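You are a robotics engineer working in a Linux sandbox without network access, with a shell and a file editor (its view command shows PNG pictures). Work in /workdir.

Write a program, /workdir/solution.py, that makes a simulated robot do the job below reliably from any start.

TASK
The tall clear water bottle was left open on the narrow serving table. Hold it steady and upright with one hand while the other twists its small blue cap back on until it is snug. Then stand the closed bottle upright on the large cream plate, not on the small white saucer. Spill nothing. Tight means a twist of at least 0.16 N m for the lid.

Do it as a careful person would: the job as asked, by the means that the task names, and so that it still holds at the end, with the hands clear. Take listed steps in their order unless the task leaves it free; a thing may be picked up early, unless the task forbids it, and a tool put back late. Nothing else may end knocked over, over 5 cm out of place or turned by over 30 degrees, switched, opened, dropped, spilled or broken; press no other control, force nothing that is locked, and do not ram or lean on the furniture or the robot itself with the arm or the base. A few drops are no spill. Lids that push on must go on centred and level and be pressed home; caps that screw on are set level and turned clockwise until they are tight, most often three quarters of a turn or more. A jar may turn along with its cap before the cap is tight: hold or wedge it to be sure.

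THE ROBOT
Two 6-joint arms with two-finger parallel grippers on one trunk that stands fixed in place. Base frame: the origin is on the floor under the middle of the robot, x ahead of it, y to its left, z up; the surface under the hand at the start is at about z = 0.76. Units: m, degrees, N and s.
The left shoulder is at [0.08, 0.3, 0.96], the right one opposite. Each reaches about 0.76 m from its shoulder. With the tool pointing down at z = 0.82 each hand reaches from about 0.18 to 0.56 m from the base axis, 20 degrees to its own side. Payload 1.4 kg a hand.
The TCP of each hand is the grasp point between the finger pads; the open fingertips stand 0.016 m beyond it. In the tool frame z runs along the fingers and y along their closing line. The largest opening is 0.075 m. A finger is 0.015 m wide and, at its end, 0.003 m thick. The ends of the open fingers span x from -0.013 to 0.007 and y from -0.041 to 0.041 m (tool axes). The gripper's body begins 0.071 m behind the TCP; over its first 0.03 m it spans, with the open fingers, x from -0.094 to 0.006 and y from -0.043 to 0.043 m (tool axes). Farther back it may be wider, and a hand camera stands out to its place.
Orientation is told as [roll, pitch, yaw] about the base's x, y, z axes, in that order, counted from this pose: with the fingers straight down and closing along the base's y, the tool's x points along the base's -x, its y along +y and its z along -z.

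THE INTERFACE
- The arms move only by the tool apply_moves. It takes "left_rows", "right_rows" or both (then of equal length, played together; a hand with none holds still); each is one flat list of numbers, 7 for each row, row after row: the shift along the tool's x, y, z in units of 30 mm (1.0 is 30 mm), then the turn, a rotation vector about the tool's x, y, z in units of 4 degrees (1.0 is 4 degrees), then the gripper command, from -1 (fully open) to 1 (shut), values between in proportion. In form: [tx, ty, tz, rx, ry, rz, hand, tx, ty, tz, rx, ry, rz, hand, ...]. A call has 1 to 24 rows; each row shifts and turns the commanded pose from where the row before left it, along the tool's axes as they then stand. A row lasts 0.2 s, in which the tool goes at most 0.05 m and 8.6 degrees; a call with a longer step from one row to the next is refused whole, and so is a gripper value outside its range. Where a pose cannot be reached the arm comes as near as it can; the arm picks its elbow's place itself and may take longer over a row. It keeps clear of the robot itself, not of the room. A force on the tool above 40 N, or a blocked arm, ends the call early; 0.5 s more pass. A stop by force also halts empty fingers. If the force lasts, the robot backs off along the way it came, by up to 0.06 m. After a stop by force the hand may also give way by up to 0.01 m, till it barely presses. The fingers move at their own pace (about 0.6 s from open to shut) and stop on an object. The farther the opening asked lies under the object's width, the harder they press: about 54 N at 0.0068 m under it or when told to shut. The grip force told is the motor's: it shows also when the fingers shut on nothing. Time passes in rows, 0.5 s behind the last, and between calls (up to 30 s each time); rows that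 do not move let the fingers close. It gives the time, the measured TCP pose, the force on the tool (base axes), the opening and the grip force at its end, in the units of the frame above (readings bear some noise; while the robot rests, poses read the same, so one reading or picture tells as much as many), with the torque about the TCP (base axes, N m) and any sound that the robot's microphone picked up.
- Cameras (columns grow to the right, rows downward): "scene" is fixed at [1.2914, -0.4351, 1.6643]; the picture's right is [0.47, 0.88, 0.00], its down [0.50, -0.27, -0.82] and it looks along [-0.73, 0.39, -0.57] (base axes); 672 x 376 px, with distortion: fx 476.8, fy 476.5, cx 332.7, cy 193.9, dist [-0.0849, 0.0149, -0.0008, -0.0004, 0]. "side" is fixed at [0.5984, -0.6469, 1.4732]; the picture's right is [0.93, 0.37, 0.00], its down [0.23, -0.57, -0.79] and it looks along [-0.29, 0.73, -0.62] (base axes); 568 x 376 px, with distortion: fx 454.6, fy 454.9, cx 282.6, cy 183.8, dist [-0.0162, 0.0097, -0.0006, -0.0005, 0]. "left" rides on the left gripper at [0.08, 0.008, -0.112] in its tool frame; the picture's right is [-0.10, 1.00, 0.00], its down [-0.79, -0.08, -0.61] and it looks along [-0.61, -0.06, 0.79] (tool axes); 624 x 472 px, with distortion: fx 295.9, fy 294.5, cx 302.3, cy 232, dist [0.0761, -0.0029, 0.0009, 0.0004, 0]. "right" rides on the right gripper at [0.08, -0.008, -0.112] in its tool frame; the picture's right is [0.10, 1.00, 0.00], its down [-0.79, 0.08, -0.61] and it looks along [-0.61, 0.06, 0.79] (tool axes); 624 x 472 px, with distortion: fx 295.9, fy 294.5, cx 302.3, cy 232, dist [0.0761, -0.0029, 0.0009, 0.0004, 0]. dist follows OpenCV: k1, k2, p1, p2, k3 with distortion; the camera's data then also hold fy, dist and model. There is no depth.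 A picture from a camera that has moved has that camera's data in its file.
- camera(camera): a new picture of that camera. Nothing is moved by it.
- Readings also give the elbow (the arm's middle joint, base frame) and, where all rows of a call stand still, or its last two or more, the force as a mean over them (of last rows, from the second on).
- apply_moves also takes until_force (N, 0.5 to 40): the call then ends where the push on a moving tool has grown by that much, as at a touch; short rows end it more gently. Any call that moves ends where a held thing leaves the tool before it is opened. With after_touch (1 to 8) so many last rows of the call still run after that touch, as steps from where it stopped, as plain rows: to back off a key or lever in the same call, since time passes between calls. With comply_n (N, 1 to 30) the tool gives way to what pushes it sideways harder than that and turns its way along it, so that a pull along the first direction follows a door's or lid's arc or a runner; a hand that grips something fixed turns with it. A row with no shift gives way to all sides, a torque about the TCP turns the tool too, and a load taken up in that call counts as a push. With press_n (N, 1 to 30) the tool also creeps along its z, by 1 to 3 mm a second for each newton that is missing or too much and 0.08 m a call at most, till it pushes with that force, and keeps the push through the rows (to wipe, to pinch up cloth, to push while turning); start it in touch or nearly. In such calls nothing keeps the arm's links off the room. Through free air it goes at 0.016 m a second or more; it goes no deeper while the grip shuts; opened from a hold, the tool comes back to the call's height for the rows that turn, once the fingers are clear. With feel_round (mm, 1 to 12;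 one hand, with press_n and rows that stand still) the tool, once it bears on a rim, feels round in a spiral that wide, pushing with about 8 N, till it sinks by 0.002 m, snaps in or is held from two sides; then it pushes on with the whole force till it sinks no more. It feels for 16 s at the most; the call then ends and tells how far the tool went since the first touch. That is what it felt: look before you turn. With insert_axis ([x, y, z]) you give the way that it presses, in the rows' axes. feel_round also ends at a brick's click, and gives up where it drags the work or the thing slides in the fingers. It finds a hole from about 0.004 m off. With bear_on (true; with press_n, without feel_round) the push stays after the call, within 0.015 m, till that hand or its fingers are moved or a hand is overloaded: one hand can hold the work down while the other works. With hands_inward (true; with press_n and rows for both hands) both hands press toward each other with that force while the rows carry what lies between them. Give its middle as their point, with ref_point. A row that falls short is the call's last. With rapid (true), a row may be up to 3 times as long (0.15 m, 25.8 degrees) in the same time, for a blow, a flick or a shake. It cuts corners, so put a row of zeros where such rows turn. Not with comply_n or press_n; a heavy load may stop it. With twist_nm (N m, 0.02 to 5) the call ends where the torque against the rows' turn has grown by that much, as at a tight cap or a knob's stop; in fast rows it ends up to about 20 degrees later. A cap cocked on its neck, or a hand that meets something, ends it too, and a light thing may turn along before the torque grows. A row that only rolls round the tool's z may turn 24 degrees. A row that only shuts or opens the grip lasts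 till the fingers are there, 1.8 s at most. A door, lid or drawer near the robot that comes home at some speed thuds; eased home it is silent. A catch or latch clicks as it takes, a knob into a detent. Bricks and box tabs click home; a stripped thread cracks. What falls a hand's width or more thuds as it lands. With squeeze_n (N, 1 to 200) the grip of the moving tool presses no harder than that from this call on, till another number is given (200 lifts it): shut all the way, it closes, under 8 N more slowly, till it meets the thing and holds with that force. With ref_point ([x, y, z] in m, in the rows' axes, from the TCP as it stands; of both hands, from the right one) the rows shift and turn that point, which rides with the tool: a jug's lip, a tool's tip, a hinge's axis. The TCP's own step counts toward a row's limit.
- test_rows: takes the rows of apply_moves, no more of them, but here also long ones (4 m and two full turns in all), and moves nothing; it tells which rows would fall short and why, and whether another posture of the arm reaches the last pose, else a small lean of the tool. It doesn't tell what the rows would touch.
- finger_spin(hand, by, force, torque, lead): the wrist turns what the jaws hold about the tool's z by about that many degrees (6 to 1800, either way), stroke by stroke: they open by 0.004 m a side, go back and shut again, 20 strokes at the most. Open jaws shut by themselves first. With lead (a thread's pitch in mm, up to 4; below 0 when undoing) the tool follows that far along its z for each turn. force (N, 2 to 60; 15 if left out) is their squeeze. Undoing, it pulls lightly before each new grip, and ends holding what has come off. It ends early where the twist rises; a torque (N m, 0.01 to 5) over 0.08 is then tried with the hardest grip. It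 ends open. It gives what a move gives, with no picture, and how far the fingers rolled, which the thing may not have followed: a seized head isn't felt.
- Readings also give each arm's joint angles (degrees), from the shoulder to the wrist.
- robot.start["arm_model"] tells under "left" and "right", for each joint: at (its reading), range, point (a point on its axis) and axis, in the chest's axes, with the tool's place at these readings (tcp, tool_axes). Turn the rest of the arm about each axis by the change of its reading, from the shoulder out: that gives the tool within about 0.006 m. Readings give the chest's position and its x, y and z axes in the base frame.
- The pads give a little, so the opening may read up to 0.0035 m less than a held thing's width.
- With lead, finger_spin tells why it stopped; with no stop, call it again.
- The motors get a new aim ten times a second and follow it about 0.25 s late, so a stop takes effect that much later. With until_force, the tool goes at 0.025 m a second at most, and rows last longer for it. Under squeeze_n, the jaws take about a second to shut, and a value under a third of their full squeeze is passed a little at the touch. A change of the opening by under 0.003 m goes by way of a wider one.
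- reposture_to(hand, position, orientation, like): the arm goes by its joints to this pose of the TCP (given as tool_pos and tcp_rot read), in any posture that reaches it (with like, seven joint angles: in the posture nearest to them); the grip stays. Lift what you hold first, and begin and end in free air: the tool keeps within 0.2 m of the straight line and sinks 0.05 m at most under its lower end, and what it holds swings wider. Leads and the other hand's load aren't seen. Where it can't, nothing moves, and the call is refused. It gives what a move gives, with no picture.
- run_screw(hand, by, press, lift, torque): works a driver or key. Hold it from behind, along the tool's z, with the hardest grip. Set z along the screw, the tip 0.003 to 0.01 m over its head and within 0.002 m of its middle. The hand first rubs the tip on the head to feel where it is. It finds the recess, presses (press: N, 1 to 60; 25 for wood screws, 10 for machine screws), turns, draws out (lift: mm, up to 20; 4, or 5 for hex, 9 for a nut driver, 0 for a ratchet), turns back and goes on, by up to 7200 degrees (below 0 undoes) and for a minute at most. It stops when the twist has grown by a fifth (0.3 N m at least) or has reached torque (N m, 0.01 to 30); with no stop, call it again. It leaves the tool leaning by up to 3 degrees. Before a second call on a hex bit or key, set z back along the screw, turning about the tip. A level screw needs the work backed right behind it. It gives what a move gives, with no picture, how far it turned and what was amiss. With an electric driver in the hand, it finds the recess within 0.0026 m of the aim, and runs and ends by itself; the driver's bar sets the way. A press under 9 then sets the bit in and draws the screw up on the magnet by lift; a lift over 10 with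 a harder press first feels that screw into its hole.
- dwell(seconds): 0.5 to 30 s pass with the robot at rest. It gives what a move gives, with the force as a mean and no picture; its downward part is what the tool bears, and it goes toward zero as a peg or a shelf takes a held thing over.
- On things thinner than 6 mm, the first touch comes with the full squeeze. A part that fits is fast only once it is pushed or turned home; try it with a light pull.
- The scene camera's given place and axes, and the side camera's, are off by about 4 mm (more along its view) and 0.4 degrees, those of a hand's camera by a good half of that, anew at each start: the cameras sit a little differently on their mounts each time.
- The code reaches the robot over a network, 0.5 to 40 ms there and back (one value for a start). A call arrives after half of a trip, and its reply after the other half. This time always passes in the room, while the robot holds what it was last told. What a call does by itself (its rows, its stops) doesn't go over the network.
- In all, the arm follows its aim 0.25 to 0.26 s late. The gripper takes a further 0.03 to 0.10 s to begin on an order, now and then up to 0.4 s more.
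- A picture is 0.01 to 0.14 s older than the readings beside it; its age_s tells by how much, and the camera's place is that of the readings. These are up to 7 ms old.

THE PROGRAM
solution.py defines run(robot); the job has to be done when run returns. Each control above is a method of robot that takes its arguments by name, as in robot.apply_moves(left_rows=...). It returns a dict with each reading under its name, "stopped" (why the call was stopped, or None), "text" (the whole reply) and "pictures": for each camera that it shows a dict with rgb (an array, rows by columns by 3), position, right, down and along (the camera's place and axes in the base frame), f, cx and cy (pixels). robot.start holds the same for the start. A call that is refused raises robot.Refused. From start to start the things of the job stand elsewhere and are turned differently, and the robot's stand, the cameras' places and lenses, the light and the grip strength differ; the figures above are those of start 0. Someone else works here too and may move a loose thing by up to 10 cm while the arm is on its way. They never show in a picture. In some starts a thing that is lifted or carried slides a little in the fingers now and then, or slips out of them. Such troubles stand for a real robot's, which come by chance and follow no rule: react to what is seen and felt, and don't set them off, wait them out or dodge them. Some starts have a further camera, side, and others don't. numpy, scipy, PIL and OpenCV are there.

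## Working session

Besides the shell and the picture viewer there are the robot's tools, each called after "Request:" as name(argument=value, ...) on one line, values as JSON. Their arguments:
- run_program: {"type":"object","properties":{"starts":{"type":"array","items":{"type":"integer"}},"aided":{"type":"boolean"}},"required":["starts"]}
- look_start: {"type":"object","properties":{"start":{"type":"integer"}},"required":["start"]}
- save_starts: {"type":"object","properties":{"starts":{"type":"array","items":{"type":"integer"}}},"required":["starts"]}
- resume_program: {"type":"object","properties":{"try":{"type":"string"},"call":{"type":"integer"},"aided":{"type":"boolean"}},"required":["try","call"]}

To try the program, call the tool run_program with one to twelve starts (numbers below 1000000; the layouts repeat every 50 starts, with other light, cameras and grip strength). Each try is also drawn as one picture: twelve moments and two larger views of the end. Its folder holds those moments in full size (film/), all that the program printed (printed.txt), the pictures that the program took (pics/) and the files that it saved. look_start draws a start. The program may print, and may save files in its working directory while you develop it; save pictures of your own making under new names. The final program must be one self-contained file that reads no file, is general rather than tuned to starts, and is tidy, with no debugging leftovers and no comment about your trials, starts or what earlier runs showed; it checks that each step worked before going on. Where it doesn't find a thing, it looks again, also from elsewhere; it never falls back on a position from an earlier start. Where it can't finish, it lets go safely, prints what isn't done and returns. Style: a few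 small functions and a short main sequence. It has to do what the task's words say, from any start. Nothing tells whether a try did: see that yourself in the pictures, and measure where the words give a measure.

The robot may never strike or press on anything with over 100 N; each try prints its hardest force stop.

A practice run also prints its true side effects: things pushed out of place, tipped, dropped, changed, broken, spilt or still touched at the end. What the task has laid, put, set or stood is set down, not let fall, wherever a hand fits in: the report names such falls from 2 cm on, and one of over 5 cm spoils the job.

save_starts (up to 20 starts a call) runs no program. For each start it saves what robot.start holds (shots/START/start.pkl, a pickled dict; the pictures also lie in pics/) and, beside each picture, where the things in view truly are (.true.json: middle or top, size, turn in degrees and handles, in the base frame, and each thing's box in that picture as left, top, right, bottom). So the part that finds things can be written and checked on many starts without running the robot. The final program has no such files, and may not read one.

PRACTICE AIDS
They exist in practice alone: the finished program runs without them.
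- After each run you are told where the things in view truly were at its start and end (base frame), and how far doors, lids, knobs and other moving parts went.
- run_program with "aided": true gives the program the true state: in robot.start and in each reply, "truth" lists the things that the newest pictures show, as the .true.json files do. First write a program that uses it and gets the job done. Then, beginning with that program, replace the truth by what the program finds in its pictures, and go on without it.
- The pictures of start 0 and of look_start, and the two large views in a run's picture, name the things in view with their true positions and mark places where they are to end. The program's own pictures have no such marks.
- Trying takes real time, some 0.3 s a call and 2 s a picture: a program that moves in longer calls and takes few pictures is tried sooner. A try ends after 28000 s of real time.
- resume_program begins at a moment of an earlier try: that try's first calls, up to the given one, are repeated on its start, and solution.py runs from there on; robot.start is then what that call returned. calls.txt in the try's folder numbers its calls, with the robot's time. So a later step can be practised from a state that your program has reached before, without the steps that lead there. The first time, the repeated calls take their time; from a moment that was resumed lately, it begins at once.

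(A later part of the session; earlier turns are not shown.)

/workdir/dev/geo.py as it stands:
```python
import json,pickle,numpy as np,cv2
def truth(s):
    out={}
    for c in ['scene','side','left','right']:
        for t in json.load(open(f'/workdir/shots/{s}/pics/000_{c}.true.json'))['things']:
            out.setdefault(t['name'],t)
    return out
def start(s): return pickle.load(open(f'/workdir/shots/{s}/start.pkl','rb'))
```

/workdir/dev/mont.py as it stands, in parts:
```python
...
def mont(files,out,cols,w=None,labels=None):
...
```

View /workdir/dev/b.png

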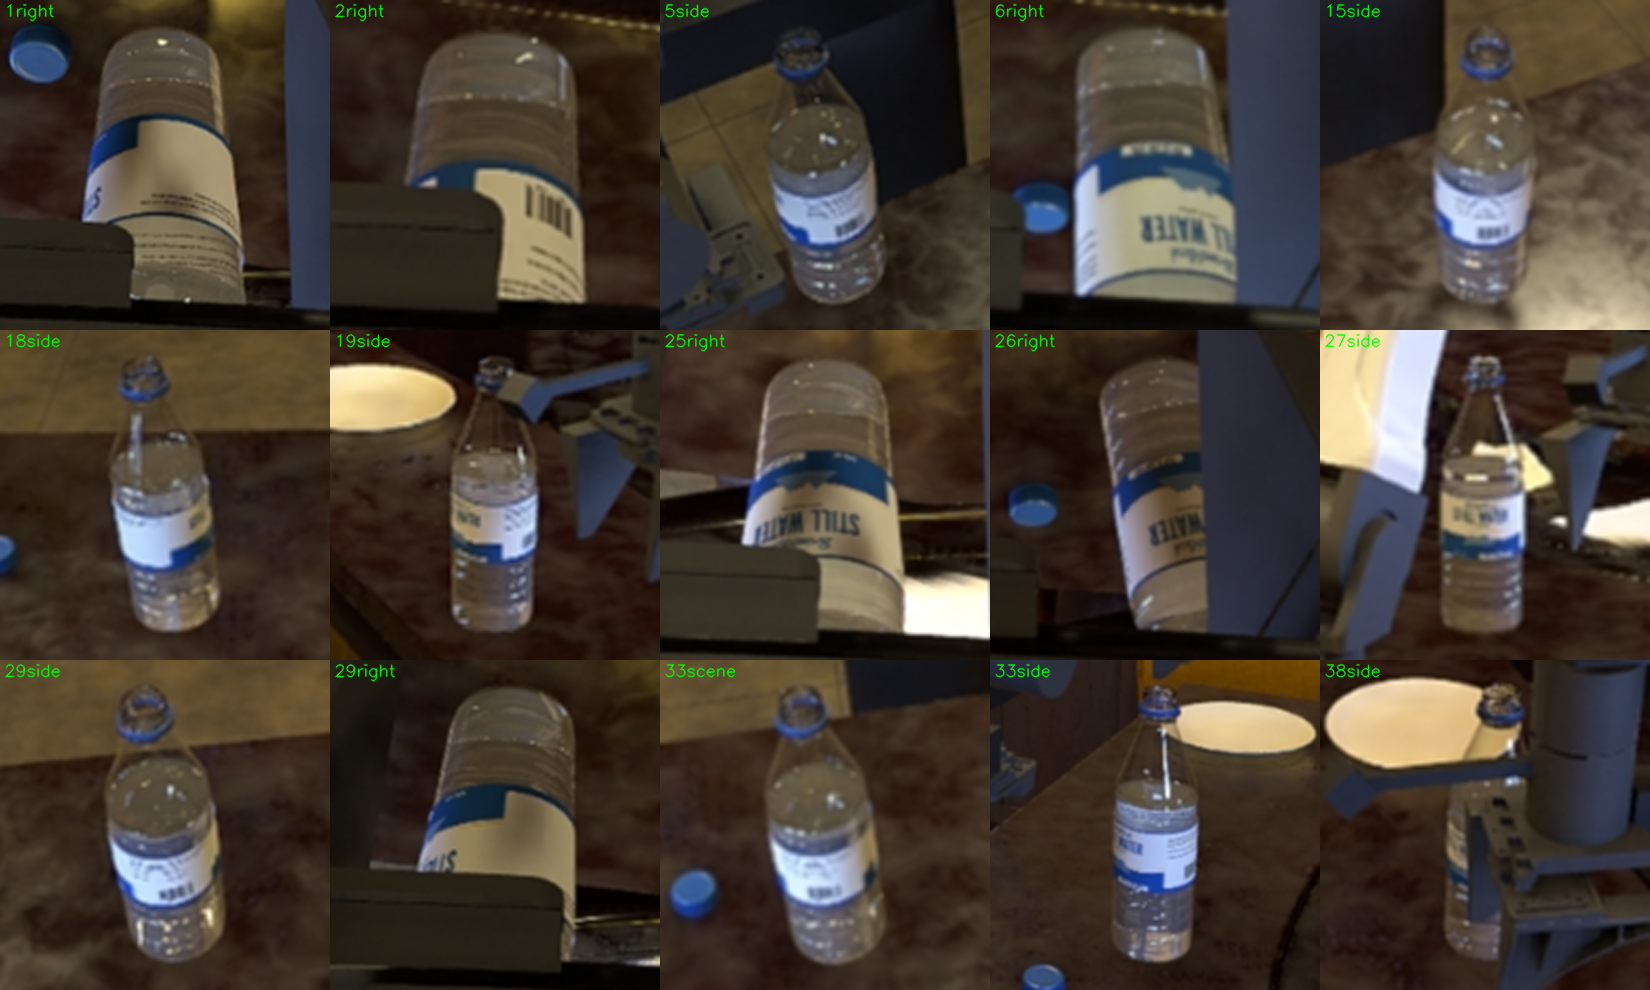

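```bash
cd /workdir; cat > dev/kin.py <<'E'
import numpy as np
from scipy.spatial.transform import Rotation as Rot
DOWN=np.diag([-1.,1,-1])
def rv(v): return Rot.from_rotvec(np.radians(v)).as_matrix()
def tool(yaw,pitch=90,spin=0):
    """pitch: below horizontal"""
    return rv([0,0,yaw])@rv([0,pitch-90,0])@DOWN@rv([0,0,spin])
class Kin:
    def __init__(s,m,chest):
        k=[0,1,3,4,5,6]
        s.at=np.array(m['at'])[k]; s.rng=np.array(m['range'])[k]
        s.pt=np.array(m['point'])[k]+chest; s.ax=np.array(m['axis'])[k]; s.ax/=np.linalg.norm(s.ax,axis=1)[:,None]
        s.p0=np.array(m['tcp'])+chest; s.R0=Rot.from_matrix(np.array(m['tool_axes']).T).as_matrix()
    def fk(s,q,full=False):
        R=np.eye(3);t=np.zeros(3);P=[];A=[]
        Rs=Rot.from_rotvec(s.ax*np.radians(q-s.at)[:,None]).as_matrix()
        for i in range(6):
            P.append(R@s.pt[i]+t);A.append(R@s.ax[i])
            t=R@(s.pt[i]-Rs[i]@s.pt[i])+t;R=R@Rs[i]
        p=R@s.p0+t;Rt=R@s.R0
        if full: return p,Rt,np.array(P),np.array(A)
        return p,Rt
    def ik(s,p,R,q=None,n=60):
        q=(s.at if q is None else q).copy()
        for _ in range(n):
            pc,Rc,P,A=s.fk(q,True)
            e=np.r_[p-pc,0.2*Rot.from_matrix(R@Rc.T).as_rotvec()]
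            if np.linalg.norm(e)<1e-4: break
            J=np.r_[np.cross(A,pc-P).T,0.2*A.T]
            d=np.degrees(np.linalg.solve(J.T@J+1e-4*np.eye(6),J.T@e))
            q=np.clip(q+d*min(1,20/np.abs(d).max()),s.rng[:,0],s.rng[:,1])
        return q,np.linalg.norm(e)
    def margin(s,q): return np.minimum(q-s.rng[:,0],s.rng[:,1]-q).min()
E
python3 - <<'E'
import sys; sys.path.insert(0,'dev')
from geo import *; from kin import *
np.set_printoptions(precision=0,suppress=True,linewidth=150)
st=start(0); K={h:Kin(st['arm_model'][h],np.array(st['chest position'])) for h in['left','right']}
k=K['right']
print('vertical at z=.97')
for r in [.25,.3,.35,.38,.4,.42,.44,.46]:
    o=[]
    for sp in [0,45,90,110]:
        q,e=k.ik(np.array([.06+r,-.3,.975]),tool(0,90,sp)); o.append(str(q) if e<1e-3 else '--')
    print(r,*o)
print('horizontal at z=.87')
for r in [.3,.35,.4,.45,.5,.6,.7,.75]:
    o=[]
    for yaw,pitch in [(0,0),(0,15),(30,0),(60,0),(80,0)]:
        q,e=k.ik(np.array([.06+r,-.3,.87]),tool(yaw,pitch),n=150); o.append(str(q) if e<1e-3 else '--')
    print(r,*o)
print('cap at z=.77')
for r in [.35,.42,.46,.48,.5,.54,.57,.6,.66]:
    o=[]
    for sp,pitch in [(0,90),(90,90),(0,75),(0,60),(0,45)]:
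        q,e=k.ik(np.array([.06+r,-.3,.775]),tool(0,pitch,sp),n=150); o.append(str(q) if e<1e-3 else '--')
    print(r,*o)
E
```

```text
vertical at z=.97
0.25 [ -0.   5. 101.  74.  90.  -0.] [ -6.   2. 103.  74.  90.  39.] [-10.  -4. 110.  74.  90.  80.] [-10.  -7. 113.  75.  90. 100.]
0.3 [-0. 16. 88. 77. 90. -0.] [-5. 13. 91. 76. 90. 40.] [-8.  7. 99. 75. 90. 82.] [ -8.   3. 102.  74.  90. 102.]
0.35 [-0. 28. 71. 81. 90. -0.] [-5. 25. 75. 80. 90. 40.] [-7. 18. 85. 77. 90. 83.] [ -7.  14.  90.  76.  90. 103.]
0.38 [-0. 36. 58. 86. 90. -0.] [-4. 33. 64. 84. 90. 41.] [-7. 25. 75. 80. 90. 83.] [ -6.  21.  81.  78.  90. 104.]
0.4 -- [-4. 39. 54. 87. 90. 41.] [-6. 30. 68. 82. 90. 84.] [ -6.  26.  74.  80.  90. 104.]
0.42 -- -- [-6. 36. 59. 85. 90. 84.] [ -6.  31.  66.  83.  90. 104.]
0.44 -- -- -- [ -6.  37.  57.  86.  90. 104.]
0.46 -- -- -- --
horizontal at z=.87
0.3 -- -- -- -- --
0.35 -- [ -0.  11. 169. -75.  90.  -0.] -- -- --
0.4 -- [ -0.  17. 158. -69.  90.  -0.] -- [-24.  42. 134. -86.   6.  -0.] --
0.45 -- [ -0.  23. 146. -64.  90.  -0.] -- [-21.  46. 122. -78.   9.  -0.] --
0.5 -- [ -0.  29. 133. -58.  90.  -0.] [-13.  44. 129. -83.  47.  -0.] [-19.  52. 108. -70.  11.  -0.] --
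0.6 [ -0.  51. 111. -71.  90.   0.] [ -0.  43. 105. -44.  90.  -0.] [-10.  55. 101. -66.  50.  -0.] [-16.  66.  75. -51.  14.  -0.] --
0.7 [ -0.  66.  76. -52.  90.   0.] [ -0.  62.  68. -25.  90.  -0.] [ -9.  72.  62. -44.  51.  -0.] -- --
0.75 [ -0.  78.  49. -37.  90.   0.] [-0. 79. 32. -7. 90. -0.] -- -- --
cap at z=.77
0.35 [ -0.  40. 100.  41.  90.  -0.] [ -7.  33. 112.  35.  90.  83.] [ -0.  29. 118.  18.  90.  -0.] [ -0.  21. 135.  -7.  90.  -0.] [ -0.  20. 150. -35.  90.  -0.]
0.42 [-0. 54. 74. 53. 90. -0.] [-6. 45. 90. 45. 90. 84.] [-0. 41. 97. 27. 90. -0.] [ -0.  32. 117.   1.  90.  -0.] [ -0.  29. 133. -27.  90.  -0.]
0.46 [-0. 65. 52. 63. 90. -0.] [-5. 53. 74. 52. 90. 85.] [-0. 48. 83. 34. 90. -0.] [ -0.  38. 105.   6.  90.  -0.] [ -0.  34. 122. -22.  90.  -0.]
0.48 [-0. 73. 36. 71. 90. -0.] [-5. 58. 65. 57. 90. 85.] [-0. 53. 75. 37. 90. -0.] [-0. 42. 99.  9. 90. -0.] [ -0.  37. 117. -19.  90.  -0.]
0.5 -- [-5. 64. 54. 62. 90. 85.] [-0. 57. 66. 42. 90. -0.] [-0. 45. 92. 13. 90. -0.] [ -0.  40. 111. -16.  90.  -0.]
0.54 -- -- [-0. 71. 39. 55. 90. -0.] [-0. 53. 77. 20. 90. -0.] [ -0.  46.  98. -10.  90.  -0.]
0.57 -- -- -- [-0. 61. 63. 27. 90. -0.] [-0. 52. 88. -5. 90. -0.]
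0.6 -- -- -- [-0. 71. 43. 37. 90. -0.] [-0. 57. 76.  1. 90. -0.]
0.66 -- -- -- -- [-0. 75. 41. 19. 90. -0.]
```

```bash
cd /workdir; cat > dev/base0.py <<'E'
import json,pickle
def fmt(v,n=4): return np.array2string(np.asarray(v,float),precision=n,suppress_small=True,floatmode='fixed',separator=',',max_line_width=200)
class Arm:
    def __init__(s,robot,name):
        s.robot=robot;s.name=name;s.grip=-1
        s.kin=Kin(robot.start['arm_model'][name],np.array(robot.start['chest position']))
        s.take(robot.start)
    def take(s,r):
        s.r=r;n=s.name
        s.p=np.array(r[n+'_tool_pos']);s.R=Rot.from_euler('xyz',r[n+'_tcp_rot'],degrees=True).as_matrix()@DOWN
        s.q=np.array(r[n+'_joint angles'])[[0,1,3,4,5,6]];s.gap=r[n+'_finger_gap'];s.F=np.array(r[n+'_wrist_force']);s.M=np.array(r[n+'_moment'])
        return r
    def show(s,tag=''):
        r=s.r;n=s.name
        print(tag,n,'t',r['time'],fmt(s.p),r[n+'_tcp_rot'],'q',fmt(s.q,1),'F',fmt(s.F,1),'M',fmt(s.M,2),'gap',s.gap,r[n+'_finger_force'],r['stopped'])
    def rows(s,rows,**k):
        return s.take(s.robot.apply_moves(**{s.name+'_rows':[float(x) for r in rows for x in r]},**k))
    def still(s,n=1,grip=None,**k):
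        if grip is not None: s.grip=grip
        return s.rows([[0]*6+[s.grip]]*n,**k)
    def go(s,p,R=None,step=0.03,turn=6,**k):
        R=s.R if R is None else R
        d=np.array(p)-s.p;w=Rot.from_matrix(s.R.T@R).as_rotvec()
        n=int(max(1,np.ceil(np.linalg.norm(d)/step),np.ceil(np.degrees(np.linalg.norm(w))/turn)))
        rows=[];Rc=s.R
        for i in range(n):
            rows.append([*(Rc.T@d/n/0.03),*(np.degrees(w)/n/4),s.grip]);Rc=Rc@Rot.from_rotvec(w/n).as_matrix()
        for i in range(0,n,24):
            r=s.rows(rows[i:i+24],**k)
            if r['stopped']:break
        return r
    def err(s,p,R):
        return fmt((s.p-p)*1000,1)+fmt(np.degrees(Rot.from_matrix(s.R@R.T).as_rotvec()),1)
LOG=[]
def snap(robot,cam,tag):
    r=robot.camera(camera=cam)
    LOG.append((tag,cam,{k:v for k,v in r.items()}))
    pickle.dump(LOG,open('log.pkl','wb'))
    return r
def thing(r,name):
    for t in r.get('truth',[]):
        if t['name']==name: return t
E
cat > dev/e1.py <<'E'
def run(robot):
    print([k for k in robot.start]); print(type(robot.start['truth']), robot.start['truth'])
    R=Arm(robot,'right');L=Arm(robot,'left')
    R.show('start')
    r=R.still(); print(r['text']); print(r.keys(), r['pictures'].keys(), r.get('truth'))
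    for i in range(2): R.still(); R.show('still')
    p=R.p+[0,0,.1];O=tool(0)
    R.go(p,O);R.show('up');print(R.err(p,O))
    for i in range(2): R.still(); R.show('still')
    for i in range(3): R.go(p,O);print('corr',R.err(p,O),fmt(R.F,1))
    for ax in range(3):
      for sg in (1,-1):
        for i in range(6):
            d=np.zeros(3);d[ax]=sg*0.0015
            R.go(R.p+d);print('step',ax,sg,R.err(p,O),fmt(R.F,1),fmt(R.M,2))
    r=snap(robot,'right','up'); print(r.keys(), r['truth'])
    p=np.array([.3,.05,.87])+[0,0,.05];O=tool(-58,15)
    L.go(L.p+[0,0,.05]);L.go(p,O);L.show('L');print(L.err(p,O))
    for i in range(3): L.go(p,O);print('corr',L.err(p,O),fmt(L.F,1))
    snap(robot,'left','a');snap(robot,'scene','a');snap(robot,'side','a')
E
cat dev/kin.py dev/base0.py dev/e1.py > solution.py
```

```text
(no output)
```

Request:
run_program(starts=[5], aided=true)

```text
start 5: the program ran to its end; ended at 40 s after 54 calls; force stops 0; side effects: none; picture: runs/004_start5/film.png
truly, at the start (base frame, m): water bottle middle [0.349, -0.174, 0.866], turned -25.0 degrees; side plate middle [0.471, 0.247, 0.77], turned -7.0 degrees; lid middle [0.409, -0.29, 0.766], turned -90.0 degrees
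truly, at the end (base frame, m): water bottle middle [0.349, -0.174, 0.866], turned -25.0 degrees; side plate middle [0.471, 0.247, 0.77], turned -7.0 degrees; lid middle [0.409, -0.29, 0.766], turned -90.0 degrees
[ 3.4,-0.9, 1.2] [0.02,0.02,0.07]
step 1 1 [-1.0, 4.2, 1.1][ 0.1,-0.2,-0.2] [ 4.6,-0.9, 2.0] [-0.03, 0.05, 0.04]
step 1 1 [-1.0, 6.1, 1.2][ 0.1,-0.2,-0.2] [ 3.6,-1.2, 0.3] [0.00,0.06,0.03]
step 1 1 [-1.3, 8.1, 1.4][ 0.1,-0.1,-0.2] [ 2.0,-0.7, 0.6] [0.00,0.04,0.01]
step 1 -1 [-1.1, 7.4, 1.2][ 0.1,-0.2,-0.3] [ 3.0,-0.2, 0.9] [0.04,0.01,0.01]
step 1 -1 [-1.3, 6.8, 1.2][ 0.1,-0.1,-0.3] [ 1.1, 0.6,-0.1] [0.01,0.00,0.01]
step 1 -1 [-1.1, 5.9, 1.4][ 0.1,-0.2,-0.3] [2.1,0.5,0.1] [-0.04,-0.02, 0.02]
step 1 -1 [-1.2, 4.1, 1.2][ 0.1,-0.2,-0.3] [ 0.9,-0.4, 0.8] [ 0.00,-0.01,-0.06]
step 1 -1 [-1.3, 3.5, 1.2][ 0.1,-0.1,-0.3] [-1.9, 0.6,-1.6] [ 0.03,-0.03,-0.02]
step 1 -1 [-1.1, 2.0, 1.1][ 0.1,-0.2,-0.3] [3.8,0.2,1.1] [ 0.01,-0.04,-0.03]
step 2 1 [-1.2, 2.0, 1.2][ 0.1,-0.1,-0.3] [ 1.4, 1.3,-0.5] [-0.02,-0.02,-0.05]
step 2 1 [-2.4, 2.1, 2.2][ 0.1,-0.0,-0.3] [-0.9, 1.4,-2.6] [ 0.00,-0.06,-0.07]
step 2 1 [-1.5, 1.4, 4.7][ 0.1,-0.2,-0.3] [-1.1, 1.7,-2.2] [ 0.01,-0.02,-0.01]
step 2 1 [-1.7, 1.3, 5.4][ 0.1,-0.1,-0.3] [-1.3,-0.2,-2.8] [-0.02,-0.05,-0.03]
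step 2 1 [-2.2, 1.5, 7.0][ 0.1,-0.1,-0.3] [-0.5, 0.6,-2.5] [ 0.00,-0.04,-0.01]
step 2 1 [-1.9, 1.5, 8.7][ 0.1,-0.2,-0.3] [-1.5,-0.4,-1.5] [ 0.01,-0.03,-0.01]
step 2 -1 [-1.7, 1.2, 8.7][ 0.1,-0.3,-0.3] [ 1.9, 0.6,-0.1] [ 0.00,-0.02,-0.03]
step 2 -1 [-1.5, 1.1, 8.6][ 0.1,-0.3,-0.3] [ 2.1, 1.7,-0.6] [ 0.02, 0.05,-0.01]
step 2 -1 [-1.7, 1.5, 6.7][ 0.1,-0.2,-0.2] [-0.9,-0.9,-0.6] [ 0.00, 0.02,-0.01]
step 2 -1 [-0.8, 1.1, 5.9][ 0.1,-0.4,-0.3] [6.8,0.4,3.6] [-0.02, 0.06,-0.01]
step 2 -1 [-1.1, 1.0, 4.8][ 0.1,-0.3,-0.3] [4.5,0.4,2.2] [-0.02, 0.04,-0.01]
step 2 -1 [-1.4, 0.9, 2.5][ 0.1,-0.2,-0.3] [4.2,0.2,1.6] [ 0.02, 0.02,-0.05]
dict_keys(['stopped', 'text', 'taken', 'truth', 'pictures']) [{'name': 'water bottle', 'centre': [0.349, -0.174, 0.866], 'size': [0.064, 0.064, 0.213], 'yaw': -25.0, 'tilt': 0, 'foot_top_z': [0.76, 0.973]}, {'name': 'side plate', 'centre': [0.471, 0.247, 0.77], 'size': [0.2, 0.197, 0.02], 'yaw': -7.0, 'tilt': 0, 'foot_top_z': [0.76, 0.78]}, {'name': 'lid', 'centre': [0.409, -0.29, 0.766], 'size': [0.032, 0.032, 0.013], 'yaw': -90.0, 'tilt': 0, 'foot_top_z': [0.76, 0.773]}]
L left t 37.5 [0.3038,0.0503,0.9263] [2.3, -75.6, -59.5] q [ 37.4,-12.0,164.2,-46.9, 70.9, -5.7] F [ 0.1,-0.7, 4.8] M [0.07,0.08,0.11] gap 0.0751 0.0 None
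[3.8,0.3,6.3][-0.2,-0.8, 0.7]
corr [ 0.2,-0.5, 0.8][-0.1,-0.2,-0.2] [0.5,1.3,4.0]
corr [-0.7, 0.3,-0.4][ 0.0,-0.0,-0.2] [ 0.6,-0.4, 2.2]
corr [-0.8, 0.2,-0.8][0.1,0.1,0.0] [ 0.9, 1.0,-3.3]
```

```bash
cd /workdir; ls -R runs/004_start5 | head -40; head -50 runs/004_start5/printed.txt | cut -c1-330; head -8 runs/004_start5/calls.txt | cut -c1-200
```

```text
runs/004_start5:
calls.txt
film
film.png
log.pkl
pics
printed.txt
solution.py

runs/004_start5/film:
00_0s.png
01_6s.png
02_11s.png
03_11s.png
04_17s.png
05_22s.png
06_28s.png
07_33s.png
08_38s.png
09_38s.png
10_40s.png
11_40s.png

runs/004_start5/pics:
000_left.json
000_left.png
000_right.json
000_right.png
000_scene.json
000_scene.png
000_side.json
000_side.png
052_right.json
052_right.png
059_left.json
059_left.png
060_scene.json
060_scene.png
061_side.json
061_side.png
['stopped', 'text', 'time', 'left_tool_pos', 'left_tcp_rot', 'left_wrist_force', 'left_moment', 'left_finger_gap', 'left_finger_force', 'left_joint angles', 'left_elbow', 'right_tool_pos', 'right_tcp_rot', 'right_wrist_force', 'right_moment', 'right_finger_gap', 'right_finger_force', 'right_joint angles', 'right_elbow', 'chest p
<class 'list'> [{'name': 'water bottle', 'centre': [0.349, -0.174, 0.866], 'size': [0.064, 0.064, 0.213], 'yaw': -25.0, 'tilt': 0, 'foot_top_z': [0.76, 0.973]}, {'name': 'side plate', 'centre': [0.471, 0.247, 0.77], 'size': [0.2, 0.197, 0.02], 'yaw': -7.0, 'tilt': 0, 'foot_top_z': [0.76, 0.78]}, {'name': 'lid', 'centre': [0.409,
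start right t 0.0 [ 0.3974,-0.3027, 0.8845] [-0.3, -0.1, 0.0] q [-0.3,26.8,93.3,59.8,90.3,-0.2] F [-0.9, 0.5, 0.5] M [ 0.01,-0.02, 0.06] gap 0.0751 0.0 None
time: 0.8
left_tool_pos: [0.3987, 0.303, 0.886]
left_tcp_rot: [0.4, -0.5, 0.0]
left_wrist_force: [1.3, 0.5, 0.4]
left_mean force: [0.03, 0.19, 0.08]
left_moment: [-0.01, -0.01, 0.02]
left_finger_gap: 0.0751
left_finger_force: 0.1
left_joint angles: [-0.3, 26.6, 0.0, 93.1, 59.8, 90.4, -0.3]
left_elbow: [0.1965, 0.3003, 1.199]
right_tool_pos: [0.3975, -0.3029, 0.8845]
right_tcp_rot: [-0.3, -0.1, -0.1]
right_wrist_force: [0.0, -0.5, 0.6]
right_mean force: [-0.26, -0.1, 0.01]
right_moment: [0.01, -0.02, -0.03]
right_finger_gap: 0.0751
right_finger_force: 0.1
right_joint angles: [-0.3, 26.8, 0.0, 93.3, 59.8, 90.3, -0.2]
right_elbow: [0.1983, -0.3039, 1.1947]
right joints allow a turn about the tool's z of: [120.0, -120.0]
chest position: [-0.0001, 0.0001, 0.9601]
chest axes: [[1.0, 0.0, 0.0], [0.0, 1.0, 0.0], [0.0, 0.0, 1.0]]
dict_keys(['stopped', 'text', 'time', 'left_tool_pos', 'left_tcp_rot', 'left_wrist_force', 'left_mean force', 'left_moment', 'left_finger_gap', 'left_finger_force', 'left_joint angles', 'left_elbow', 'right_tool_pos', 'right_tcp_rot', 'right_wrist_force', 'right_mean force', 'right_moment', 'right_finger_gap', 'right_finger_forc
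still right t 1.5 [ 0.3975,-0.3029, 0.8845] [-0.3, -0.1, -0.1] q [-0.3,26.8,93.3,59.8,90.3,-0.2] F [-1.2, 0.2, 0.0] M [-0.01,-0.01,-0.05] gap 0.0751 0.0 None
still right t 2.2 [ 0.3975,-0.3029, 0.8845] [-0.3, -0.1, -0.1] q [-0.3,26.8,93.3,59.8,90.3,-0.2] F [ 0.3,-0.5, 0.0] M [ 0.01, 0.02,-0.03] gap 0.0751 0.0 None
up right t 3.5 [ 0.3969,-0.3035, 0.9804] [-0.3, 0.7, -0.1] q [-0.5,25.3,73.7,81.8,90.3,-0.3] F [-5.5, 0.8,-3.7] M [-0.01,-0.09,-0.06] gap 0.0751 0.1 None
[-0.6,-0.6,-4.1][-0.3, 0.7,-0.1]
still right t 4.2 [ 0.3970,-0.3031, 0.9806] [-0.3, 0.7, -0.1] q [-0.4,25.2,73.6,81.8,90.3,-0.3] F [-1.3,-0.8,-1.6] M [-0.01,-0.05,-0.03] gap 0.0751 0.0 None
still right t 4.9 [ 0.3970,-0.3031, 0.9807] [-0.3, 0.6, -0.1] q [-0.4,25.2,73.6,81.8,90.3,-0.3] F [-1.4, 0.4,-2.1] M [-0.07,-0.04, 0.00] gap 0.0751 0.0 None
corr [ 0.7, 0.1,-1.2][0.2,0.3,0.1] [3.0,1.5,1.3]
corr [1.0,0.2,0.6][ 0.0,-0.1, 0.2] [ 2.0,-0.1, 0.1]
corr [0.9,0.2,1.2][ 0.0,-0.3, 0.1] [3.7,0.7,0.7]
step 0 1 [0.6,0.1,1.0][ 0.0,-0.2, 0.1] [ 1.5, 0.7,-0.1] [ 0.01,-0.02, 0.00]
step 0 1 [0.6,0.3,0.9][ 0.0,-0.2, 0.2] [-5.1,-0.4,-3.1] [0.03,0.00,0.03]
step 0 1 [1.4,0.0,1.9][ 0.0,-0.4, 0.1] [-2.4,-0.5,-1.8] [ 0.01,-0.05, 0.01]
step 0 1 [3.7,0.1,4.5][ 0.0,-1.0, 0.2] [-3.9,-0.1,-2.4] [ 0.01,-0.02,-0.02]
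step 0 1 [4.7,0.1,5.9][ 0.0,-1.2, 0.2] [-4.4, 0.9,-2.1] [-0.01,-0.03, 0.04]
step 0 1 [6.6,0.7,5.6][ 0.0,-1.1, 0.2] [-4.5, 0.0,-0.9] [-0.02,-0.01, 0.02]
step 0 -1 [6.5,0.3,5.8][ 0.0,-1.1, 0.2] [-2.3,-0.1,-0.9] [-0.03,-0.03,-0.06]
step 0 -1 [6.1,0.7,5.5][ 0.0,-1.0, 0.2] [2.2,0.2,1.0] [0.04,0.04,0.03]
step 0 -1 [3.7,0.8,2.7][ 0.0,-0.4, 0.2] [ 3.5,-0.9, 0.7] [-0.01,-0.02, 0.00]
step 0 -1 [2.4,0.0,1.4][ 0.0,-0.2, 0.1] [ 8.6,-0.5, 2.6] [-0.01, 0.04,-0.03]
step 0 -1 [0.4,0.1,1.7][ 0.0,-0.2, 0.1] [5.4,0.3,1.9] [-0.01, 0.05,-0.01]
step 0 -1 [-0.5, 0.0, 1.9][ 0.0,-0.2, 0.1] [ 5.1,-0.4, 2.1] [-0.01, 0.03, 0.00]
step 1 1 [-1.0, 0.2, 1.1][ 0.1,-0.2,-0.1] [9.5,0.1,3.2] [-0.04, 0.07, 0.05]
step 1 1 [-1.2, 1.7, 1.1][ 0.1,-0.1,-0.2] [ 3.1,-0.6, 1.0] [-0.05, 0.02,-0.01]
step 1 1 [-1.1, 3.5, 1.0][ 0.1,-0.1,-0.2] [ 3.4,-0.9, 1.2] [0.02,0.02,0.07]
1 0.8 s apply_moves
2 1.5 s apply_moves
3 2.2 s apply_moves
4 3.5 s apply_moves
5 4.2 s apply_moves
6 4.9 s apply_moves
7 5.6 s apply_moves
8 6.3 s apply_moves
```

View /workdir/runs/004_start5/film.png

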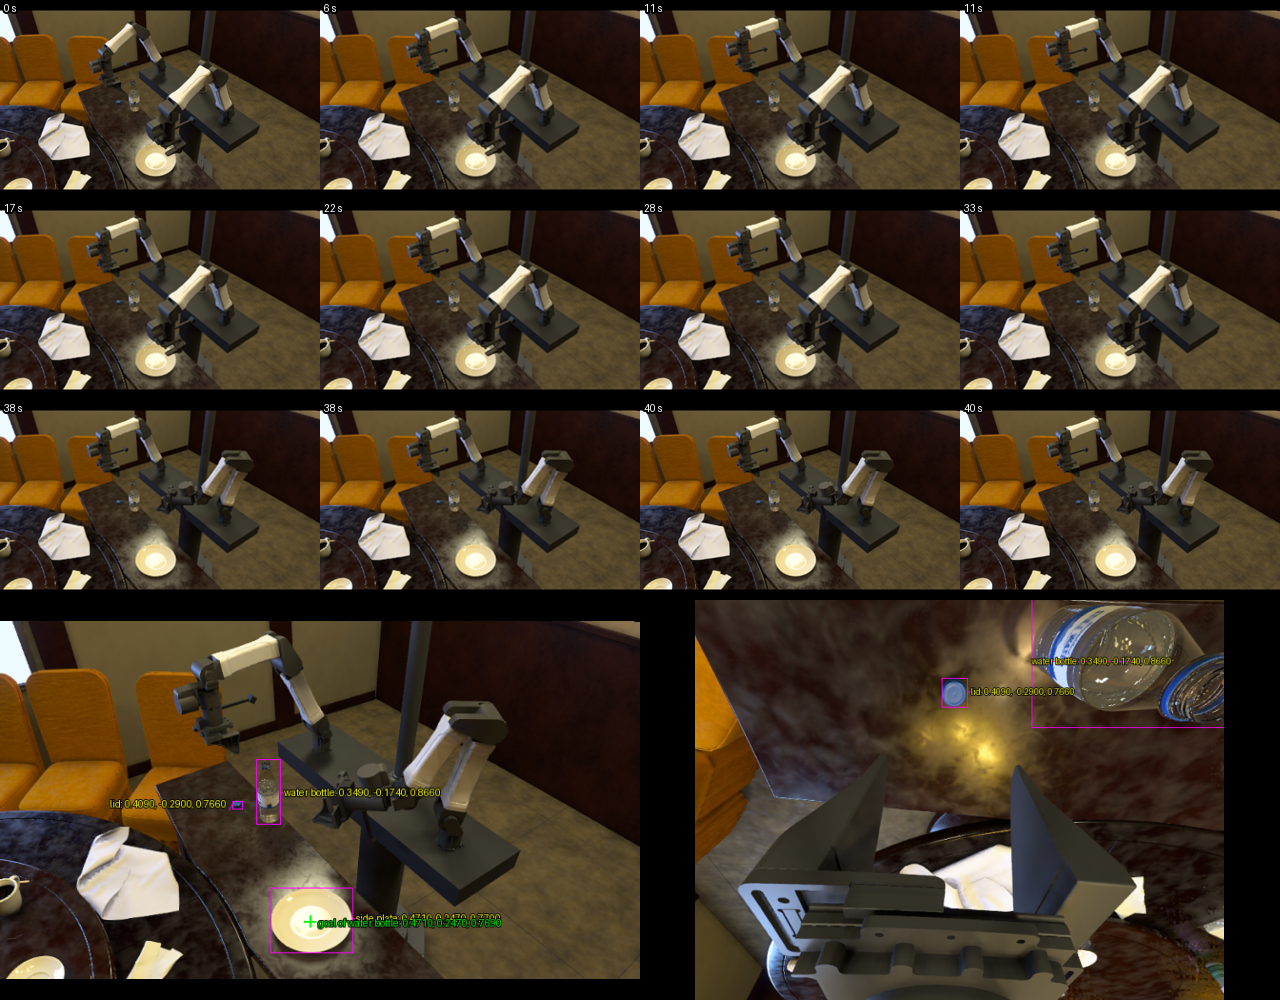

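```bash
cd /workdir; cat >> dev/geo.py <<'E'
def axes(p): return np.array([p['right'],p['down'],p['along']],float)
def proj(p,X):
    c=(np.atleast_2d(X)-p['position'])@axes(p).T
    x,y=c[:,0]/c[:,2],c[:,1]/c[:,2];r2=x*x+y*y;k1,k2,p1,p2,k3=p['dist']
    g=1+k1*r2+k2*r2*r2+k3*r2**3
    return np.c_[p['f']*(x*g+2*p1*x*y+p2*(r2+2*x*x))+p['cx'],p['fy']*(y*g+p1*(r2+2*y*y)+2*p2*x*y)+p['cy']]
def circ(c,r,n=48):
    a=np.linspace(0,2*np.pi,n,endpoint=False);return np.array(c)+r*np.c_[np.cos(a),np.sin(a),0*a]
def draw(im,uv,col=(0,255,0),s=1):
    for u,v in uv:
        if abs(u)<5000 and abs(v)<5000: cv2.circle(im,(int(((u+.5)*s-.5)*16),int(((v+.5)*s-.5)*16)),12,col,-1,cv2.LINE_AA,4)
def overlay(p,things,s=1):
    im=cv2.resize(p['rgb'][:,:,::-1].copy(),None,fx=s,fy=s,interpolation=cv2.INTER_CUBIC)
    for t in things:
        c=t['centre']
        if t['name']=='water bottle':
            for h,r in[(0,.03),(.06,.032),(.11,.032),(.213,.014)]: draw(im,proj(p,circ([c[0],c[1],t['foot_top_z'][0]+h],r)),s=s)
        if t['name']=='lid': draw(im,proj(p,circ([c[0],c[1],t['foot_top_z'][1]],.016)),s=s)
        if t['name']=='side plate': draw(im,proj(p,circ([c[0],c[1],.78],.1)),s=s)
    return im
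E
python3 - <<'E'
import sys; sys.path.insert(0,'dev')
from geo import *; from mont import mont
L=pickle.load(open('runs/004_start5/log.pkl','rb'))
ims=[overlay(r['pictures'][c],r['truth']) for t,c,r in L]
mont(ims,'dev/o.png',2,700)
print(L[0][2]['text'])
# box offsets in hand cameras at the start
np.set_printoptions(precision=1,suppress=True)
for s in range(0,60):
    st=start(s);o=[]
    for c,nm in[('left','side plate'),('right','lid')]:
        for t in json.load(open(f'/workdir/shots/{s}/pics/000_{c}.true.json'))['things']:
            if t['name']==nm and 'box' in t:
                uv=proj(st['pictures'][c],np.r_[circ([*t['centre'][:2],t['foot_top_z'][1]],t['size'][0]/2),circ([*t['centre'][:2],t['foot_top_z'][0]],t['size'][0]/(2 if nm=='lid' else 4))])
                o.append((c,np.array(t['box'])-np.r_[uv.min(0),uv.max(0)]))
    if s<24:print(s,*o)
E
```

```text
taken
0 ('left', array([5. , 3.1, 6.7, 5.7])) ('right', array([ -7.4,   2. , -24.1,  -0.7]))
1 ('left', array([ 45.5, -11.6,  -6.8,   4.4])) ('right', array([-1.1, -6.1, -1.9, -7.3]))
2 ('left', array([ -0.9,   8.6, -49.2,   6.7]))
3 ('left', array([7.3, 0. , 4.2, 7.2]))
4 ('left', array([7.1, 1.1, 7.6, 0.9])) ('right', array([  9.2, -14.8,   8.8, -17.1]))
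5 ('left', array([ 3.9, -0.8,  3.1,  4.1])) ('right', array([-2.8, -2.7, -3.7, -4.9]))
6 ('left', array([ 43. ,  -6.4,   8.1, -11. ])) ('right', array([ 0.2, -1.7, -0.4, -1.6]))
7 ('left', array([  6.4, -10. ,  16.9,   3.4])) ('right', array([ -2.1,  -8.8,  -3. , -10.6]))
8 ('left', array([ -7.5,  41.8, -19.7,  -0.3])) ('right', array([ 14.8,   1.8,  -4.1, -10.6]))
9 ('left', array([32.1,  8. , -6.6, 13.4])) ('right', array([-2.3, -2.7, -2.9, -4.1]))
10 ('left', array([-2.8,  6.4,  0.9,  4.6])) ('right', array([-4.8,  4.6, -6.3,  3.6]))
11 ('left', array([ 2.2,  1.3, -4.8, -1.1]))
12 ('left', array([ 0.9, 10.3,  4.3, 17.9]))
13
14 ('left', array([ 3.6, -8.9,  5.3, -7. ])) ('right', array([-0.6,  8.6, -2.1,  6.6]))
15 ('left', array([5.8, 0.6, 7.5, 0.8])) ('right', array([ 5.4,  1.5,  3. , -0.8]))
16 ('left', array([8.4, 5.4, 5.8, 6.5])) ('right', array([ 6.4, -5.2, -6.2, -6.2]))
17 ('left', array([  3.7,  -7.2, -17. , -11.6])) ('right', array([ 6.8,  4.4, -9.2,  2.5]))
18 ('left', array([-3.1, -5.1, -2.4, -1.3])) ('right', array([ -3.2,   1.2, -25.2,  -5.8]))
19 ('left', array([-7.8, -4.5, -5.4, -2.5])) ('right', array([-1.3, -0.2, -2.7, -2.5]))
20 ('left', array([ -2.7,  -0.6, -15.6,  -0.6])) ('right', array([-3.5, -0.4, -4.6, -1.2]))
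21 ('left', array([  2.2,  -3.3, -56.3, -14.7]))
22 ('left', array([ -0.4, -13. ,  -6.4, -10.2])) ('right', array([4.5, 9.5, 3.2, 8.9]))
23 ('left', array([-2.6, -7.6, -0.7, -9.8])) ('right', array([-3. , 11.5, -4.3, 11.1]))
```

View /workdir/dev/o.png

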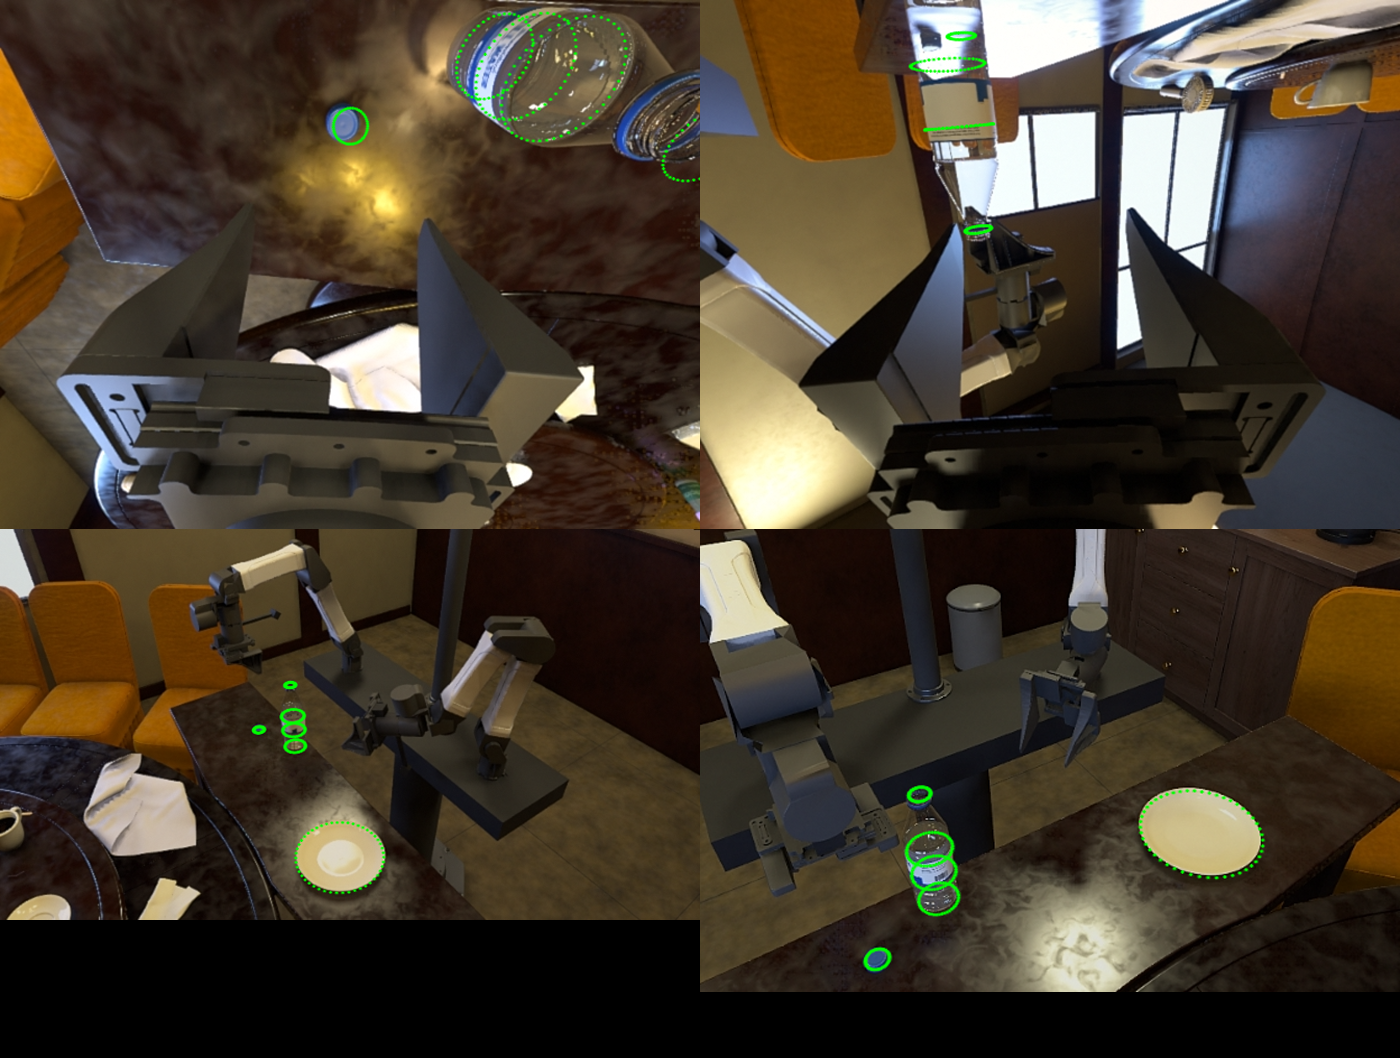

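```bash
cd /workdir; cat >> dev/base0.py <<'E'
def tr(r,tag=''):
    print(tag,[(t['name'][:3],t['centre'],t.get('yaw'),t.get('tilt'),t.get('foot_top_z')) for t in r['truth'] if t['name'] in('lid','water bottle')])
def settle(A,p,R,n=2,**k):
    A.go(p,R,**k)
    for i in range(n):
        if np.linalg.norm(A.p-p)>0.0012: A.go(p,R)
def azim(A,p):
    return np.degrees(np.arctan2(p[1]-A.kin.pt[0][1],p[0]-A.kin.pt[0][0]))
def txt(r): 
    print('   TEXT:',[l for l in r['text'].split('\n') if not l.startswith(('left_','right_','chest','time'))])
E
cat > dev/e2.py <<'E'
def run(robot):
    R=Arm(robot,'right');L=Arm(robot,'left')
    b=np.array(thing(robot.start,'water bottle')['centre']);c=np.array(thing(robot.start,'lid')['centre'])
    O=tool(azim(R,c))
    settle(R,c+[0,0,.08],O);snap(robot,'right','cap8')
    settle(R,c+[0,0,.035],O);snap(robot,'right','cap3')
    r=R.go(c+[0,0,0],O,step=.004,until_force=6);R.show('touch');txt(r)
    R.go(R.p+[0,0,.003]);R.show('up')
    R.still(1,1,squeeze_n=30);R.show('closed');tr(snap(robot,'right','capgrip'))
    R.go(R.p+[0,0,.1]);R.show('lift');tr(snap(robot,'right','caplift'))
    R.go([.36,-.32,1.0],tool(0));R.show('park');tr(snap(robot,'right','park'))
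    az=azim(L,b);u=np.array([np.cos(np.radians(az)),np.sin(np.radians(az)),0]);O=tool(az,15)
    g=np.array([b[0],b[1],.85])
    L.go(L.p+[0,0,.05]);settle(L,g-.16*u,O);L.show('L');snap(robot,'left','b16')
    settle(L,g-.10*u,O);snap(robot,'left','b10')
    settle(L,g-.06*u,O);snap(robot,'left','b6')
    settle(L,g+.005*u,O,step=.01);L.show('in');tr(snap(robot,'left','b0'))
    L.still(1,1,squeeze_n=30);L.show('closed');tr(snap(robot,'left','grip'))
    O=tool(azim(R,b))
    p=np.array([b[0],b[1],1.0]);v=(p-R.p);v[2]=0;v/=np.linalg.norm(v)
    settle(R,p-.05*v+[0,0,.01],O);R.show('near');tr(snap(robot,'right','near'))
    for i in range(2):
        settle(R,p,O);R.show('over');r=snap(robot,'right','over');tr(r)
        d=np.array(thing(r,'water bottle')['centre'])-thing(r,'lid')['centre'];d[2]=0;p=R.p+d
    snap(robot,'left','over');snap(robot,'side','over')
E
cat dev/kin.py dev/base0.py dev/e2.py > solution.py
```

```text
(no output)
```

Request:
run_program(starts=[5], aided=true)

```text
start 5: the program ran to its end; ended at 34 s after 45 calls; force stops 0; side effects: water bottle is still touched; water bottle/cap is still touched; picture: runs/005_start5/film.png
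truly, at the start (base frame, m): water bottle middle [0.349, -0.174, 0.866], turned -25.0 degrees; side plate middle [0.471, 0.247, 0.77], turned -7.0 degrees; lid middle [0.409, -0.29, 0.766], turned -90.0 degrees
truly, at the end (base frame, m): water bottle middle [0.353, -0.176, 0.867], turned -15.0 degrees; side plate middle [0.471, 0.247, 0.77], turned -7.0 degrees; lid middle [0.353, -0.173, 0.989], turned -68.0 degrees
4088,-0.2895, 0.7769] [0.1, 0.4, 1.7] q [ 1.7,39.7,99.4,41.2,89.9, 0.0] F [ 0.2, 0.8,-0.1] M [ 0.01,-0.06, 0.03] gap 0.0751 0.1 None
closed right t 9.7 [ 0.4078,-0.2897, 0.7768] [0.1, 0.5, 1.6] q [ 1.7,39.7,99.5,41.3,89.9, 0.0] F [0.3,0.3,0.4] M [ 0.00,-0.03, 0.02] gap 0.031 26.8 None
 [('wat', [0.349, -0.174, 0.866], -25.0, 0, [0.76, 0.973]), ('lid', [0.409, -0.29, 0.767], -90.0, 0, [0.76, 0.773])]
lift right t 11.1 [ 0.4048,-0.2899, 0.8721] [0.1, 1.5, 1.6] q [ 1.6,30.6,90.7,60.2,89.9, 0.0] F [-0.5,-0.1,-1.8] M [ 0.04,-0.05, 0.02] gap 0.031 26.6 None
 [('wat', [0.349, -0.174, 0.866], -25.0, 0, [0.76, 0.973]), ('lid', [0.405, -0.29, 0.862], -90.0, 1, [0.855, 0.868])]
park right t 12.6 [ 0.3606,-0.3180, 1.0001] [0.1, 0.0, 0.1] q [-3.0,16.3,81.3,82.4,89.9,-3.1] F [ 0.3,-0.3,-2.5] M [-0.01,-0.08,-0.01] gap 0.031 26.4 None
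 [('wat', [0.349, -0.174, 0.866], -25.0, 0, [0.76, 0.973]), ('lid', [0.361, -0.316, 0.99], -91.0, 1, [0.983, 0.996])]
L left t 18.0 [ 0.2661,-0.0366, 0.8492] [1.1, -74.8, -59.8] q [ 58.4, 23.4,159.1,-77.3, 89.8, -0.3] F [-0.6, 0.8, 2.4] M [0.03,0.06,0.00] gap 0.0751 0.0 None
in left t 26.3 [ 0.3509,-0.1782, 0.8478] [-0.2, -74.5, -58.5] q [ 58.7, 41.0,117.1,-52.6, 90.0,  0.1] F [-0.4, 2.4, 0.8] M [-0.05,-0.02, 0.01] gap 0.0751 0.1 None
 [('wat', [0.35, -0.177, 0.866], -16.0, 0, [0.76, 0.973]), ('lid', [0.361, -0.317, 0.991], -91.0, 1, [0.984, 0.998])]
closed left t 27.6 [ 0.3492,-0.1803, 0.8488] [-0.1, -74.7, -59.0] q [ 58.9, 41.0,117.0,-52.7, 89.8,  0.0] F [-1.1, 1.4,-0.5] M [-0.07,-0.05,-0.02] gap 0.0615 26.3 None
 [('wat', [0.353, -0.176, 0.867], -15.0, 1, [0.76, 0.974]), ('lid', [0.361, -0.317, 0.991], -91.0, 1, [0.984, 0.998])]
near right t 30.6 [ 0.3527,-0.2247, 1.0101] [-0.2, 0.2, 23.6] q [15.7,17.0,78.1,85.1,90.2,-7.9] F [-4.7,-2.9,-2.0] M [-0.04,-0.02, 0.00] gap 0.031 26.2 None
 [('wat', [0.353, -0.176, 0.867], -15.0, 1, [0.76, 0.974]), ('lid', [0.351, -0.225, 1.0], -68.0, 1, [0.993, 1.007])]
over right t 32.2 [ 0.3496,-0.1735, 0.9998] [0.1, 0.1, 23.3] q [23.5,20.0,76.5,83.6,89.9, 0.2] F [-1.7,-0.8,-0.8] M [-0.03, 0.01, 0.04] gap 0.031 26.5 None
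 [('wat', [0.353, -0.176, 0.867], -15.0, 1, [0.76, 0.974]), ('lid', [0.348, -0.175, 0.989], -68.0, 0, [0.983, 0.996])]
over right t 33.8 [ 0.3547,-0.1736, 0.9998] [0.0, -0.3, 23.6] q [23.2,20.8,75.4,83.6,90.0,-0.4] F [-4.7,-1.2,-2.9] M [ 0.01, 0.02,-0.05] gap 0.031 27.0 None
 [('wat', [0.353, -0.176, 0.867], -15.0, 1, [0.76, 0.974]), ('lid', [0.353, -0.173, 0.989], -68.0, 1, [0.982, 0.996])]
```

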